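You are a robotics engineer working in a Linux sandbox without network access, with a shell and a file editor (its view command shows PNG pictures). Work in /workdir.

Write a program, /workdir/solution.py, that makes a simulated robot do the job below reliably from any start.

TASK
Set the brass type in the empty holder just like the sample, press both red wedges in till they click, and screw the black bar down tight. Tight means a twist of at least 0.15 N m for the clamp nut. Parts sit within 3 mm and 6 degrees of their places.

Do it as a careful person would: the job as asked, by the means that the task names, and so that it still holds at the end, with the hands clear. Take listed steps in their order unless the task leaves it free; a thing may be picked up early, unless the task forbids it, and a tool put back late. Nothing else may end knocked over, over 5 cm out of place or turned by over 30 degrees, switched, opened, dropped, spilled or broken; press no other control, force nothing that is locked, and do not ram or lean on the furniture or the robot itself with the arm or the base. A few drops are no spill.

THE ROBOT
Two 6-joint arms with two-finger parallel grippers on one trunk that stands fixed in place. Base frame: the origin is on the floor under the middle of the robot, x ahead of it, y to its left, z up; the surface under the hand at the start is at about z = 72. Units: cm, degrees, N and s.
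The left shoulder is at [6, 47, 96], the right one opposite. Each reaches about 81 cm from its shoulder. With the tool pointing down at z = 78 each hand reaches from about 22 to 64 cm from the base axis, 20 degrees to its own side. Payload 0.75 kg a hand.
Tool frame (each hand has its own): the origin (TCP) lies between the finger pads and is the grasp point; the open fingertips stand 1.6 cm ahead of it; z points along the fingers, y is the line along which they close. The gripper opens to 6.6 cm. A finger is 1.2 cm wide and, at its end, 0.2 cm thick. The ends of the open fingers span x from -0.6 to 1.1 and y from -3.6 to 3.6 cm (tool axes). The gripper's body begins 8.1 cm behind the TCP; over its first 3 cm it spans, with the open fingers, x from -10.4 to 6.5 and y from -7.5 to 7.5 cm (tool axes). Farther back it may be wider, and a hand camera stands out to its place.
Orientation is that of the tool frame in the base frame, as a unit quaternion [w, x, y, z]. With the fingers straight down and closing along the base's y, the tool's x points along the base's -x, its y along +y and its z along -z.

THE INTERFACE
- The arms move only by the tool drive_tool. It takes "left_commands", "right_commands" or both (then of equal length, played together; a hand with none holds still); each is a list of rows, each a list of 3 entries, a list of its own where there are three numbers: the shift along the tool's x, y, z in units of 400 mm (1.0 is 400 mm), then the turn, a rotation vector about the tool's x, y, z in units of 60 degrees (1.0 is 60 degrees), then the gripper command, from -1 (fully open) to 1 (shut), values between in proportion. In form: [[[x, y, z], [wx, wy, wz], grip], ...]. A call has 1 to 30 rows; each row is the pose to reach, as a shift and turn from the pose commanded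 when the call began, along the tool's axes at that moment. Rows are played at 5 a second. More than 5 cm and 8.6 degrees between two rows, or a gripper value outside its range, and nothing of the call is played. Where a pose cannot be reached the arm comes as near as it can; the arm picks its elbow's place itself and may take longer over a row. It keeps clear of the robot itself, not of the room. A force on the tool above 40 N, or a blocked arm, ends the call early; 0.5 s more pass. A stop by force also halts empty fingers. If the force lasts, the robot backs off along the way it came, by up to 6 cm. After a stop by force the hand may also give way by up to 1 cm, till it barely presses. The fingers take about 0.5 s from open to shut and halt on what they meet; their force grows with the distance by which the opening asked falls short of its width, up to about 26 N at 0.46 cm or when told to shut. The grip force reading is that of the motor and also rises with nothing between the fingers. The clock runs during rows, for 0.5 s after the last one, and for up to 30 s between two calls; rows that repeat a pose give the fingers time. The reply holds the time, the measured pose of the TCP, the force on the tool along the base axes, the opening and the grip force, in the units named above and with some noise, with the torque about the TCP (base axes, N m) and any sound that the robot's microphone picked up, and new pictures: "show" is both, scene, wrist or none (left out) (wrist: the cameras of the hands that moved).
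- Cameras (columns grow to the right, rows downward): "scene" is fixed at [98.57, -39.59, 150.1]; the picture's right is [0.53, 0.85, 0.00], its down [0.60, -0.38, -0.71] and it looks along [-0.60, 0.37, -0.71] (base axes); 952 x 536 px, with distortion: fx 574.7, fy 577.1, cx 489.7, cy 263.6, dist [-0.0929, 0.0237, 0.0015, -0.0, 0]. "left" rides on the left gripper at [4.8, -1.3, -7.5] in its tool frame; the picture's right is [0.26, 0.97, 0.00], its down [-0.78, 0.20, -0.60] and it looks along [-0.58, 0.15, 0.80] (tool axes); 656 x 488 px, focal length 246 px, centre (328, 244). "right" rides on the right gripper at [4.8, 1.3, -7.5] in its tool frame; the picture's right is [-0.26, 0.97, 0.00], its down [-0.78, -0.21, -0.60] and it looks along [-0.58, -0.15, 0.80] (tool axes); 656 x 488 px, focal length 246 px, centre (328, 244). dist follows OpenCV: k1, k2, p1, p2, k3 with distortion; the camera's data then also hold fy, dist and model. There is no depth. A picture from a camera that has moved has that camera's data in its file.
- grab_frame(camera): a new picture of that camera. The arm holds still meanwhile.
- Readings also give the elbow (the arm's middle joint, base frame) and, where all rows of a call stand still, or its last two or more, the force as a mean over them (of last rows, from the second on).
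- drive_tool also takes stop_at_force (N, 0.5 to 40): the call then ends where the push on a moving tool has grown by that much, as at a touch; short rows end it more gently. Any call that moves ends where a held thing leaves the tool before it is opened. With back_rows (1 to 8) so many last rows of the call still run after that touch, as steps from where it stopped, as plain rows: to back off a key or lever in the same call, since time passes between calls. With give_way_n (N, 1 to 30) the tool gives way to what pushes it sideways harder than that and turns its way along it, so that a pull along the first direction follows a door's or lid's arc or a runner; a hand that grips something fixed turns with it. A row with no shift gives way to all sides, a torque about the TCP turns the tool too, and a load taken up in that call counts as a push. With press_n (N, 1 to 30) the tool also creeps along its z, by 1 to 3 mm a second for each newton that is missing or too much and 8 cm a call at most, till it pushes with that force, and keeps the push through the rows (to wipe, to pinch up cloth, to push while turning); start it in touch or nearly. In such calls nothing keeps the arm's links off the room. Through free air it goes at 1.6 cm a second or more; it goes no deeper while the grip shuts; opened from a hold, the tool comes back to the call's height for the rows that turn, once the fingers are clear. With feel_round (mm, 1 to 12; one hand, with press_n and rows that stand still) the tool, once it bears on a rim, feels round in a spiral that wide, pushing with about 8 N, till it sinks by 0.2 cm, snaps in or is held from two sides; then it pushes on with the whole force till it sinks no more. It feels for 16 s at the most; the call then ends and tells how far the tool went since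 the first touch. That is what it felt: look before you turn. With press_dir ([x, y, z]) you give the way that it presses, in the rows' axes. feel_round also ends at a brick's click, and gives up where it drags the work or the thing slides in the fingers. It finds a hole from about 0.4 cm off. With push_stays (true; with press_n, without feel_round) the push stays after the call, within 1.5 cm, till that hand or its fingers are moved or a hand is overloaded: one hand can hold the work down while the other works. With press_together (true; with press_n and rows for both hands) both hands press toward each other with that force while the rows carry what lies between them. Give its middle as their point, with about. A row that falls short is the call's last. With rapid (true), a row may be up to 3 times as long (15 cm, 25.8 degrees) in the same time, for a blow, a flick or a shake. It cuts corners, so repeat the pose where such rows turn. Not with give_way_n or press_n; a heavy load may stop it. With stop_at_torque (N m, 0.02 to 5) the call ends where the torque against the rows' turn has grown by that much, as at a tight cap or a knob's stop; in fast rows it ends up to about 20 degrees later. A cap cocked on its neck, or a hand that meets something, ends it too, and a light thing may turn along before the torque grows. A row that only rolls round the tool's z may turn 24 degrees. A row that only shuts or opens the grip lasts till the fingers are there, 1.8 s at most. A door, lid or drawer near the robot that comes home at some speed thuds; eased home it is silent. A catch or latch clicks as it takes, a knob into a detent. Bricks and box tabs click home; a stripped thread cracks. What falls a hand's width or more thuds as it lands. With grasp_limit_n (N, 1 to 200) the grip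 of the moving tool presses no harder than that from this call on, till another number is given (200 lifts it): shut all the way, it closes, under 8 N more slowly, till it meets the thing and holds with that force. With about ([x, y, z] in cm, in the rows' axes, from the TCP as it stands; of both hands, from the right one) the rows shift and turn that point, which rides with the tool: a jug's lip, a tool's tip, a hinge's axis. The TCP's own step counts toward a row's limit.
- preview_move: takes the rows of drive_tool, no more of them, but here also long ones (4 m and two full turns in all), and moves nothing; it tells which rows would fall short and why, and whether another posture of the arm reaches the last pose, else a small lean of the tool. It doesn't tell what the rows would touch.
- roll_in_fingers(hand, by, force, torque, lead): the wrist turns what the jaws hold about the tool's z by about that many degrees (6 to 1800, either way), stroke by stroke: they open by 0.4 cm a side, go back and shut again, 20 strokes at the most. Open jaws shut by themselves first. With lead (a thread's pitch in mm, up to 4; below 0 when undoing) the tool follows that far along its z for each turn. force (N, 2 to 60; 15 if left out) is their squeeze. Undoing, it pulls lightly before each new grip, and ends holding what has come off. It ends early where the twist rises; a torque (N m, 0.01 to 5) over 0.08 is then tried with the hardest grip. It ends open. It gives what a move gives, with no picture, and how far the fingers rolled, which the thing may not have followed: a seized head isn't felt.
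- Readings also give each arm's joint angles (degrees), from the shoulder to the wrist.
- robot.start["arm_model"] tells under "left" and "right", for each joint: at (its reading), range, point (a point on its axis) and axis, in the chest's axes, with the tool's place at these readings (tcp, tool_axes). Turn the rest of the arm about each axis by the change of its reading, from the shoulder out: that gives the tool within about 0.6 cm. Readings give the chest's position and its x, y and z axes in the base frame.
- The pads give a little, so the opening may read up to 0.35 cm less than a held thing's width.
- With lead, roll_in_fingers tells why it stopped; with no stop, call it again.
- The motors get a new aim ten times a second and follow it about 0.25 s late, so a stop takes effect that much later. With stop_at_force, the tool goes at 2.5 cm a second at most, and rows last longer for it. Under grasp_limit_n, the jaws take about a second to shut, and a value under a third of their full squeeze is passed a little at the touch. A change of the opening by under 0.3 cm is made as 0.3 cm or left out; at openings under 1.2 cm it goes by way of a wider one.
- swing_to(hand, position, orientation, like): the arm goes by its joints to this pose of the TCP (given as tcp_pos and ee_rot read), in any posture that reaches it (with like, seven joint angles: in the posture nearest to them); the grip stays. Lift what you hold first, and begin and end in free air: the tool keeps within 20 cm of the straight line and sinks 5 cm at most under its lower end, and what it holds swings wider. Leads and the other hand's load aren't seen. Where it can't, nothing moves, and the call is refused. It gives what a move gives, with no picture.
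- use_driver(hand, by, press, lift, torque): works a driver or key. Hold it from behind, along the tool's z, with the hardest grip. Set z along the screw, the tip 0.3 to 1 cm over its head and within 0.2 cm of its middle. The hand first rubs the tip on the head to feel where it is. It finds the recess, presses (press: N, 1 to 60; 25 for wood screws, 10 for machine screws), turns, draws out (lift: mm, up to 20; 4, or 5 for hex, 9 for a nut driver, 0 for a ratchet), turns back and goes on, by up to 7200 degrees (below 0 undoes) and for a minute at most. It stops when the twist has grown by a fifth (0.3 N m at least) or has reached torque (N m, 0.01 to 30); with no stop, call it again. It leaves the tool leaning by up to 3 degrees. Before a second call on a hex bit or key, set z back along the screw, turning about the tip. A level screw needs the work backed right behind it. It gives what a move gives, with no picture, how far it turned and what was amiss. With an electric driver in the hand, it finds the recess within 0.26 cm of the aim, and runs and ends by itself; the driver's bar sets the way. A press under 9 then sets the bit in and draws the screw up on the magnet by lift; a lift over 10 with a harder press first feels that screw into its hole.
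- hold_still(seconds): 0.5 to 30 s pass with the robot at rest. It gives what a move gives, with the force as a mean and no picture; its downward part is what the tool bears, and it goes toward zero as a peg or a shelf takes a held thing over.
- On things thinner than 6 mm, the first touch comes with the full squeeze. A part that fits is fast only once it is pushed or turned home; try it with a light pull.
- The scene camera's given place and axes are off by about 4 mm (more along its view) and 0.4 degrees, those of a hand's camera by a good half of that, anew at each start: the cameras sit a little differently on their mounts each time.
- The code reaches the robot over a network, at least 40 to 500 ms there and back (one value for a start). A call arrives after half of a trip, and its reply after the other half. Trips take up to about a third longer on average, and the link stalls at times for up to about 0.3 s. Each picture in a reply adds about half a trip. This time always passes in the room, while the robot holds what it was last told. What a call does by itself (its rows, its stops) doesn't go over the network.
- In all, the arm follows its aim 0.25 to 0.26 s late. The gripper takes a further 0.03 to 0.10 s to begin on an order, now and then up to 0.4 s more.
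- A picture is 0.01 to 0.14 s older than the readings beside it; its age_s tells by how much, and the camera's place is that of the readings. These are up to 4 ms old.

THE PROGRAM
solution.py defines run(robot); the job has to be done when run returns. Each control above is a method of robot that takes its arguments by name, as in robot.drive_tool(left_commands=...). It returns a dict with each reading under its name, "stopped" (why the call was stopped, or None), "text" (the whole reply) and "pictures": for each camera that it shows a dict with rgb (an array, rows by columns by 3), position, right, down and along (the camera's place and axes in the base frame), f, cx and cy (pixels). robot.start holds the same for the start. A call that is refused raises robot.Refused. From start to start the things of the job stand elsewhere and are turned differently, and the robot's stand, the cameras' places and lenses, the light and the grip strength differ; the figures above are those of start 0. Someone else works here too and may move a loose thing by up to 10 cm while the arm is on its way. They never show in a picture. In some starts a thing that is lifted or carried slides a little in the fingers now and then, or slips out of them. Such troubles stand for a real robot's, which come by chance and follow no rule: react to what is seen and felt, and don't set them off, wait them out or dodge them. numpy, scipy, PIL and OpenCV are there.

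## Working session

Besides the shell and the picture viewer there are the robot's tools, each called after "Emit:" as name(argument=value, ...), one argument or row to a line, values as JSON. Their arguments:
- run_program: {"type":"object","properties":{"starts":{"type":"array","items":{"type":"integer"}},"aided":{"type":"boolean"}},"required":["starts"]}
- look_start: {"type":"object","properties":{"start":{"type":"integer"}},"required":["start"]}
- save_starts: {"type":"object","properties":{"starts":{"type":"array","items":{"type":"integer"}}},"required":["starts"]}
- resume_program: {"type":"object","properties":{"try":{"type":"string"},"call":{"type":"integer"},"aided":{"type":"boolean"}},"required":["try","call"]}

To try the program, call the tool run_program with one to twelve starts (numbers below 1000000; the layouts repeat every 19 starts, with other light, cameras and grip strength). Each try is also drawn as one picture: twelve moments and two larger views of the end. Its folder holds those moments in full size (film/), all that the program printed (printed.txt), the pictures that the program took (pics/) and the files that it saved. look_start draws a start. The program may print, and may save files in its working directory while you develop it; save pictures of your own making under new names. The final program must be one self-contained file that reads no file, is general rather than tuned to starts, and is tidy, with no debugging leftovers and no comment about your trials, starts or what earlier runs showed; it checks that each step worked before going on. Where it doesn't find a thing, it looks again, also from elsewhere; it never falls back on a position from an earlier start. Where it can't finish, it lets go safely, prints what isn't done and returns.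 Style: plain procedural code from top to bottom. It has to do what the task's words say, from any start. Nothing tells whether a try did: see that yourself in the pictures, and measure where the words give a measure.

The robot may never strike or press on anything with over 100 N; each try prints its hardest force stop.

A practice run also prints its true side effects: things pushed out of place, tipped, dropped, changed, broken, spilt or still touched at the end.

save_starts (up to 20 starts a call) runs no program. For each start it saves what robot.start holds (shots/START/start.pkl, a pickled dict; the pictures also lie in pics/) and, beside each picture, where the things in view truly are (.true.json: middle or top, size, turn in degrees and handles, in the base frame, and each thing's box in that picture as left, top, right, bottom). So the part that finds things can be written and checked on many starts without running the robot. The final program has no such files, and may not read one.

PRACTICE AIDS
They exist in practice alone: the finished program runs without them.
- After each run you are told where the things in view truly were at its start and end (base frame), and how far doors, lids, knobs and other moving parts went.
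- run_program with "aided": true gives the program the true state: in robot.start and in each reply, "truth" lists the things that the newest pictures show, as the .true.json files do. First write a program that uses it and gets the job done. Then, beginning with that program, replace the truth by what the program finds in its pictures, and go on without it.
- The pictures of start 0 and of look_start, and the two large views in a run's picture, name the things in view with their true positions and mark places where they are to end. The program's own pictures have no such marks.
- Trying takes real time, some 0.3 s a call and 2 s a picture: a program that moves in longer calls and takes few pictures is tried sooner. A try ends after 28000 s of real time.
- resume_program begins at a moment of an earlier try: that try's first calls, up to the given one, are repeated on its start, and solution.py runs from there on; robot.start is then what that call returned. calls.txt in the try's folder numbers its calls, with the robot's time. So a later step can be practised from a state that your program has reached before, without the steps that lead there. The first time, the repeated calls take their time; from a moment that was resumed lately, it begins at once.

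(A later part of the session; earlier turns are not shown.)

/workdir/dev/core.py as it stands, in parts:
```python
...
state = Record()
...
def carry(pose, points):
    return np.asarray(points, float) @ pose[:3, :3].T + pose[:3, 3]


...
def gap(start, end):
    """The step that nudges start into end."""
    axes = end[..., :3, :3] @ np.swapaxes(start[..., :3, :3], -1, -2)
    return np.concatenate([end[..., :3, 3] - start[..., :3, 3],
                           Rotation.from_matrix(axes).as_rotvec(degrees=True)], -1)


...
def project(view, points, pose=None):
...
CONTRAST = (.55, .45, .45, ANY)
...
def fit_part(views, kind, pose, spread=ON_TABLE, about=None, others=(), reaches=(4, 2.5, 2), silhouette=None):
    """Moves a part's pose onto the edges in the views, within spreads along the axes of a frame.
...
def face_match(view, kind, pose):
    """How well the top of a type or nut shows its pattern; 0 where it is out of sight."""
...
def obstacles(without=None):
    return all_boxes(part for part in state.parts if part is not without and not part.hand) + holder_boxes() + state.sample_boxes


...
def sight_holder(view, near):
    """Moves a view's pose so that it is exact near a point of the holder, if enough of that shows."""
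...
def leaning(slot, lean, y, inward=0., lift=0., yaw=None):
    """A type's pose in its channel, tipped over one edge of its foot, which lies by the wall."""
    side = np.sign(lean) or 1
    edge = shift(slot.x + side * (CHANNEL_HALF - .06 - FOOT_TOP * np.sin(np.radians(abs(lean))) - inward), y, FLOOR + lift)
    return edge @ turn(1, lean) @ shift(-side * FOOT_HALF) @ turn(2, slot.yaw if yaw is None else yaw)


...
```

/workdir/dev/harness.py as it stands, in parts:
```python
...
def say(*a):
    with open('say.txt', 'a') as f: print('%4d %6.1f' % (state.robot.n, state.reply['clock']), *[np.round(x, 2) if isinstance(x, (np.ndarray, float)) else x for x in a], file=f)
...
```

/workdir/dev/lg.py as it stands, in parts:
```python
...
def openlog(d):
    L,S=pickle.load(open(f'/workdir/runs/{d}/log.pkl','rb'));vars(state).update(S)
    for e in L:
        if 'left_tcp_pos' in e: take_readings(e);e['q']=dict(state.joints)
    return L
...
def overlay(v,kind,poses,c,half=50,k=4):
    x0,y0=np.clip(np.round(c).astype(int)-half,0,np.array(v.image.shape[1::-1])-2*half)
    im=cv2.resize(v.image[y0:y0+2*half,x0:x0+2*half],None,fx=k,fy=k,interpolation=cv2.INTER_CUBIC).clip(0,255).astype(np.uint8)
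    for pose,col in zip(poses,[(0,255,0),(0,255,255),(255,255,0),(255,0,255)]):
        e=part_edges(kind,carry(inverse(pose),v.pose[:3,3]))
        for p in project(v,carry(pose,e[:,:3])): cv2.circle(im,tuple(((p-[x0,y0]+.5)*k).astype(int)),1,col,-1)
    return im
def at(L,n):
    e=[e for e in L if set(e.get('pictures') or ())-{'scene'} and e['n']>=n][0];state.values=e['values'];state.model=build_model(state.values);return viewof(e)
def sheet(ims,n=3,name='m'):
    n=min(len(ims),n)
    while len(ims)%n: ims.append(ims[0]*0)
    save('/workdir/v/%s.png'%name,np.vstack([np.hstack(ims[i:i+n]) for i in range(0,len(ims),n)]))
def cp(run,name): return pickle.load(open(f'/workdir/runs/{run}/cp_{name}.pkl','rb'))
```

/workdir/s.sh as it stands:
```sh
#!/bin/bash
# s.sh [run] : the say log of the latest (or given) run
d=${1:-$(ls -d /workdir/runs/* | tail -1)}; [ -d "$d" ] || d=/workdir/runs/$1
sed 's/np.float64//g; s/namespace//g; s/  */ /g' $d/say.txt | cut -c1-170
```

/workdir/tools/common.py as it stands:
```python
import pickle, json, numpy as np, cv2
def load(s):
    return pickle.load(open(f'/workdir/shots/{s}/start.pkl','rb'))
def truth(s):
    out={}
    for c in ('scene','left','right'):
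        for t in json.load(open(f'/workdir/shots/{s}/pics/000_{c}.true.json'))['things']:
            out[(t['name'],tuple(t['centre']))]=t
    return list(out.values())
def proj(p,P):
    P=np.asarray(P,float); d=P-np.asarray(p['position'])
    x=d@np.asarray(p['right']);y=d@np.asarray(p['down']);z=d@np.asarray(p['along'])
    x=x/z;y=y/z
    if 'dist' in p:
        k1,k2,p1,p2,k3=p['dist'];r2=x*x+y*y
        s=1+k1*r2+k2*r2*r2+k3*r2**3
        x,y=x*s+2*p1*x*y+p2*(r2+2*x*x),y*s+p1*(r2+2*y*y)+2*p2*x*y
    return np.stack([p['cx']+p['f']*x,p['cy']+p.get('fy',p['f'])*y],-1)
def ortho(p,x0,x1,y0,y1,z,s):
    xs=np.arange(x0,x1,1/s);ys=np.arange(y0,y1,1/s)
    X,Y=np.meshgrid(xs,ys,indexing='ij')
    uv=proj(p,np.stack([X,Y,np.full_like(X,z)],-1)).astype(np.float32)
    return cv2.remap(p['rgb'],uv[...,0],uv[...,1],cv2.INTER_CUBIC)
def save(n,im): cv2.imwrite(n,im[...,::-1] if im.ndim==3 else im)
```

```bash
cd /workdir && ./s.sh 014_start0 | grep -v "holder\|checkpoint\|time\|^.* way" | sed -n 2,40p; cat > dev/t31.py <<'E'
from lg import *
import re
core.say=lambda *a:None
L=openlog('014_start0')
S=cp('014_start0','rows')
ns=[int(l.split()[0]) for l in open('/workdir/runs/014_start0/say.txt') if ' placed ' in l]
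slots=S['slots'];ims=[]
for i,(n,s) in enumerate(zip(ns,slots)):
    state.parts=[t.part for t in slots[:i+1]]
    v=at(L,n);part=s.part;sight_holder(v,part.pose[:3,3]);out=[]
    yaw=np.degrees(np.arctan2(part.pose[1,0],part.pose[0,0]));ps=[]
    for lean,inw in ((0,0),(-13,.3),(13,.3)):
        pose,share,mis=fit_part([v],s.kind,leaning(s,lean,s.y,inw,yaw=yaw),np.array([.3,.4,.15,2,3,3]),others=obstacles(part),reaches=(10,6,3,2),silhouette=CONTRAST)
        out.append('%s %.2f %.2f m%.2f'%(np.round(gap(leaning(s,0,s.y,yaw=yaw),pose),1),share,mis,face_match(v,s.kind,pose)));ps.append(pose)
    print(s.kind,*out)
    ims.append(overlay(v,s.kind,[],project(v,carry(part.pose,(0,0,2.5))),50,3))
sheet(ims,4)
E
cd dev; python t31.py | sed 's/  */ /g'
```

```text
 3 96.2 plan K left 5.42 [ -3.7 34.1 0. 0.01 -0.06 175.27] tilt 14.96 [ -9. 2. 0. -0. -0. -150.]
 14 120.0 plan K right 2.55 [ -8.85 1.92 0. -0. -0. -150. ] tilt 22.5 False
 27 153.2 in hand 0.99 [-0.14 0.07 0.1 0.05 -0.56 0.14] 1.94
 28 154.9 entry [-0.08 -0.24 -0.04 -0.29 0.12 -0.02]
 29 156.7 down [ 0.04 -0.25 0.1 -0.05 -0.04 -0.31]
 30 158.6 slid [ 0.04 0.18 0.12 0.39 -0.18 0.24] [2.43 6.2 4.36]
 35 164.3 placed K [-0.05 0.03 0.06 0.11 0.27 -0.96] 0.75 132
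 35 164.3 plan E left 7.01 [ 4.7 17.92 -0. -0.02 -0.09 -117.86] tilt 22.55 [ -9. 2. 0. -0. -0. -150.]
 46 188.2 plan E right 3.95 [ -8.91 2.05 0. -0. -0. -150. ] tilt 22.5 False
 49 200.7 plan E right 3.86 [ -14.06 3.64 -0. -0.04 0.04 -149.96] tilt 22.48 False
 57 220.8 in hand 0.98 [-0.09 0.08 0.04 0.1 1.36 -0.21] 1.94
 58 222.6 entry [-0.18 -0.1 0.01 -0.01 0.28 0.07]
 59 224.6 down [ 0.01 -0.08 0.04 0.07 -0.12 0.07]
 60 226.4 slid [-0.01 0.02 0.05 0.14 -0.18 0.2 ] [0.71 5.22 3.54]
 65 232.2 placed E [ 0.02 0.13 0.04 0.38 -0.93 0.48] 1.0 148
 65 232.2 plan E left 7.15 [ -8.49 8.59 -0. 0.06 -0.01 -46.56] tilt 29.99 False
 73 250.7 in hand 0.93 [ 0.03 -0.07 -0.02 -0.04 -0.2 -0.24] 1.94
 74 252.5 entry [-0.05 0.04 0.1 0.23 0.14 -0.18]
 75 254.3 down [ 0.04 0.13 0.01 0.17 -0.12 -0.13]
 76 256.3 slid [-0.03 -0.09 0.26 -0. -0.05 0.27] [-2.11 7.35 1.28]
 81 262.0 placed E [-0.18 0.09 0.12 3.74 3.72 1.87] 0.35 69
 81 262.0 plan P left 6.95 [-12.52 41.98 -0. -0.02 -0.01 -3.36] tilt 7.48 [ -13. 15. 0. -0. -0. -105.]
 92 284.1 plan P left 4.48 [ -12.92 15.07 0. -0. -0. -105. ] tilt 30.0 False
 100 303.4 in hand 0.95 [ 0.08 -0.03 -0.03 -0.3 -1.07 0.17] 1.94
 101 305.2 entry [-0.02 0.13 0.24 0.06 0.19 0.12]
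 102 307.1 down [-0.01 0.03 -0.07 0.15 -0.04 -0.22]
 103 308.9 slid [ 0.01 0.1 -0.07 0.28 0.22 0.01] [-3.51 8.97 1.95]
 108 314.8 placed P [-0.04 0.06 -0.04 -0.54 -0. -0.38] 0.98 114
 108 314.8 plan S left 3.89 [ -1.58 23.49 0. -0.02 -0.04 -108.28] tilt 30.04 False
 116 328.5 in hand 1.0 [ 0.01 -0.04 0.05 -0.5 -0.1 0.24] 1.94
 117 330.2 entry [0.01 0.11 0.16 0.17 0.16 0.01]
 118 332.3 down [-0.07 0.01 -0.01 0.14 -0.22 -0.21]
 119 334.3 slid [-0.04 0.1 -0.07 0.29 0.31 0.05] [-4.2 8.98 2.95]
 124 340.3 placed S [ 0.01 0.03 0.03 -0.55 -1.1 0.66] 0.9 148
 124 340.3 plan flower left 3.44 [ 7.43 34.21 0. 0.03 0.01 -96.06] tilt 22.48 False
 132 355.2 in hand 0.98 [ 0.06 -0.03 -0.07 -0.45 -0.61 0.72] 1.96
 133 357.0 entry [ 0.08 0.12 -0.05 0.01 0.11 0.24]
 134 359.1 down [-0.02 0.12 -0.09 0.15 -0.16 -0.06]
 135 361.1 slid [-0.02 0.08 -0.03 0.13 0.19 0.02] [-2.8 7.79 0.5 ]
K [-0.1 0. 0.1 0.1 0.3 -0.9] 0.75 0.36 m0.96 [ 0.1 0. 0.3 -0.1 -1.9 -0. ] 0.99 0.09 m0.94 [-0.1 0. 0.3 -0. 1.4 0.2] 1.00 0.08 m0.94
E [ 0. 0.1 0. 0.4 -0.9 0.5] 1.00 0.04 m0.97 [ 0. 0.1 0.2 -0.1 -1.8 -0.2] 1.00 0.08 m0.95 [-0.1 0.1 0.2 -0.5 12.2 2.3] 0.63 0.47 m0.67
E [-0.2 -0. 0.1 2.2 3.6 1.7] 0.32 0.57 m0.35 [ 0.3 -0.1 0.3 0.9 -16. 0.2] 0.96 0.14 m0.93 [-0.4 -0.1 0.3 0.2 15.6 0.4] 0.25 0.61 m0.10
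P [-0. 0.1 -0. -0.5 -0. -0.3] 0.97 0.08 m0.97 [-0. 0.1 0.2 -0.8 -2. 0.2] 0.99 0.19 m0.95 [-0.3 0.1 0.3 -1.2 13.4 -0.4] 0.68 0.23 m0.27
S [-0. 0. -0. -0.4 -0.8 0.6] 0.99 0.08 m0.96 [ 0.1 0. 0.2 -0.7 -2.5 -0.1] 0.98 0.11 m0.92 [-0.3 0.1 0.3 -0.6 14.6 0.2] 0.57 0.41 m0.42
flower [ 0. 0.2 -0.1 -0.5 -0.1 0.2] 0.99 0.09 m0.96 [ 0.2 0.2 0.3 1. -7.7 -2.7] 0.20 0.66 m0.38 [-0.5 0.1 0.4 1.7 17.2 -2.5] 0.31 0.50 m0.27
W [ -0.1 0.1 0.2 0.2 -10.5 0.2] 0.87 0.32 m0.93 [ 0.1 0.1 0.4 0. -15.1 0.6] 1.00 0.18 m0.93 [-0.3 0. 0.4 0.9 8.6 -0.3] 0.52 0.37 m-0.12
A [-0. 0.1 -0. 0.1 -0.4 -0.6] 0.97 0.13 m0.96 [ 0. 0.1 0.3 0.1 -2.1 0.2] 1.00 0.09 m0.92 [-0.5 0.1 0.2 0. 7.6 0.5] 0.77 0.17 m0.94
R [ 0.1 0.1 0.1 0.3 -1.4 0.4] 0.99 0.08 m0.96 [ 0.1 0.1 0.3 0.1 -1.7 0.4] 0.98 0.10 m0.94 [-0.1 0.1 0.3 0.1 1.3 0.5] 0.99 0.11 m0.93
M [-0. 0.1 -0.1 -0. -0.4 0.3] 0.92 0.14 m0.94 [ 0.4 0.1 0.1 -0. -8.4 -0.6] 0.78 0.20 m0.92 [-0.1 0.1 0.2 -0. 1.7 -0.2] 0.99 0.17 m0.88
flower [ 0. 0.2 -0.1 0.5 -0.6 0.2] 0.96 0.15 m0.95 [ 0.5 -0.1 0.2 0.1 -10.5 -2.6] 0.67 0.46 m0.84 [-0.2 0.1 0.3 -0.6 9.8 0.4] 0.47 0.44 m0.08
```

View /workdir/v/m.png

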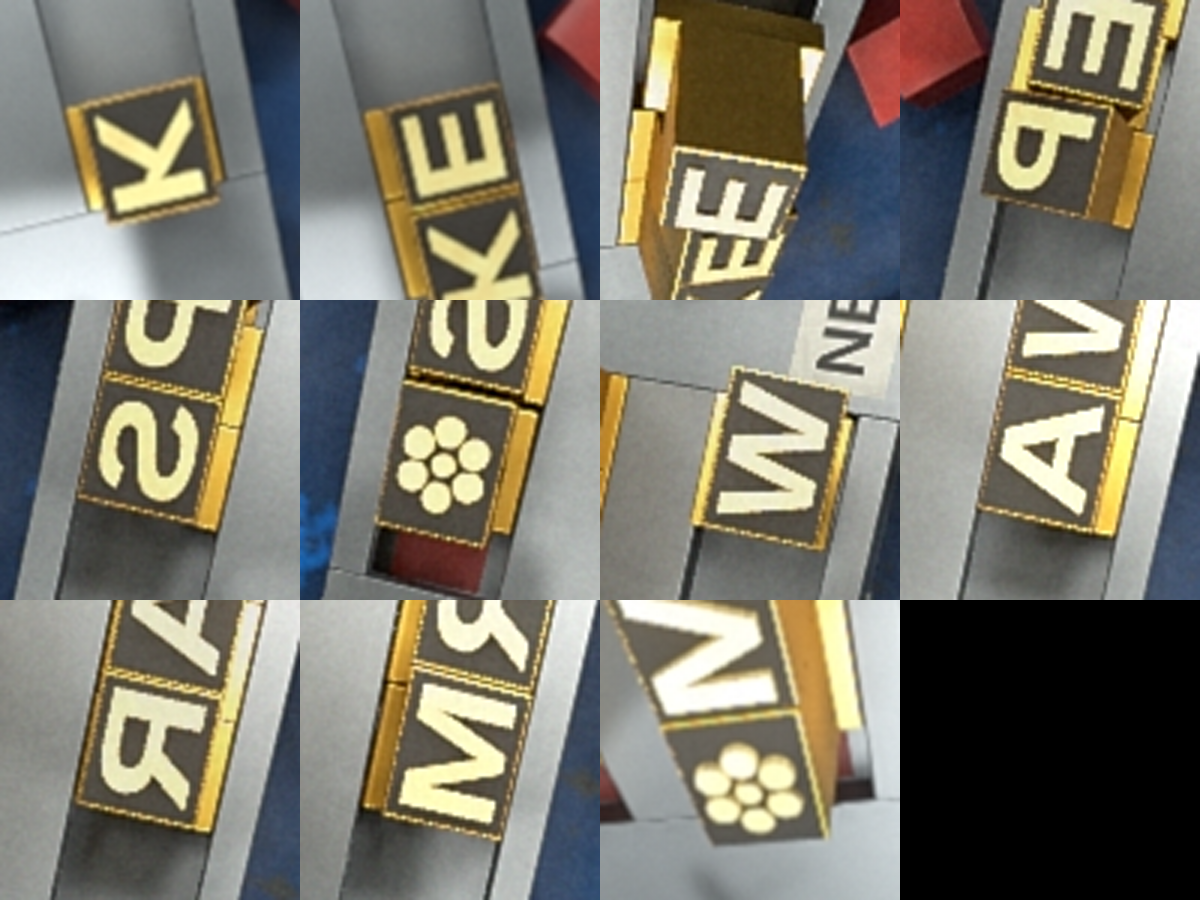

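```bash
cd /workdir && ./s.sh 014_start0 | grep -v "holder\|checkpoint\|time" | sed -n '/plan W/,/placed A/p'; ls runs/014_start0; grep -i "letter w" runs/014_start0/*.txt | head -3 | cut -c1-600
```

```text
 140 367.1 plan W left 4.47 [-14.45 26.4 -0. 0.02 0.05 -76.88] tilt 37.45 False
 147 380.2 in hand 0.97 [ 0.07 -0.02 -0.08 -0.09 -4.91 -0.2 ] 1.96
 147 380.2 way (yaw=(-90.0), lean=-24, ahead=0.6, rest=-24, short=0) 3.88
 148 381.9 entry [-0.04 -0.2 0.27 -0.32 -0.06 -0.08]
 149 383.7 down [-0.02 0.12 0.02 -0.2 -0.31 -0.3 ]
 150 385.6 slid [-0.13 -0.12 0.31 -0.08 -0.33 -0.22] [-1.66 6.9 0.84]
 155 391.4 placed W [ -0.06 0.13 0.28 0.08 -11.48 0.11] 0.8 151
 155 391.4 plan A left 3.32 [ -14.63 36.42 -0. -0. 0.03 -174.73] tilt 30.0 False
 164 409.9 in hand 0.99 [ 0.05 -0.03 0. -0.35 1.01 0.17] 1.94
 164 409.9 way (yaw=(-90.0), lean=-24, ahead=0.6, rest=-12.0, short=0) 2.72
 165 411.6 entry [-0.05 0.13 -0. 0.3 -0.03 0.06]
 166 413.7 down [-0.01 0.15 -0.07 0.42 -0.09 -0.31]
 167 415.5 slid [-0.01 0.12 -0.06 0.07 0.27 0.09] [-1.86 6.54 0.1 ]
 172 421.4 placed A [ 0.05 0.1 0.12 0.29 -1.56 0.2 ] 1.0 110
calls.txt
cp_rows.pkl
cp_slot0.pkl
cp_slot1.pkl
cp_slot10.pkl
cp_slot2.pkl
cp_slot3.pkl
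cp_slot4.pkl
cp_slot5.pkl
cp_slot6.pkl
cp_slot7.pkl
cp_slot8.pkl
cp_slot9.pkl
film
film.png
log.pkl
pics
printed.txt
say.txt
solution.py
```

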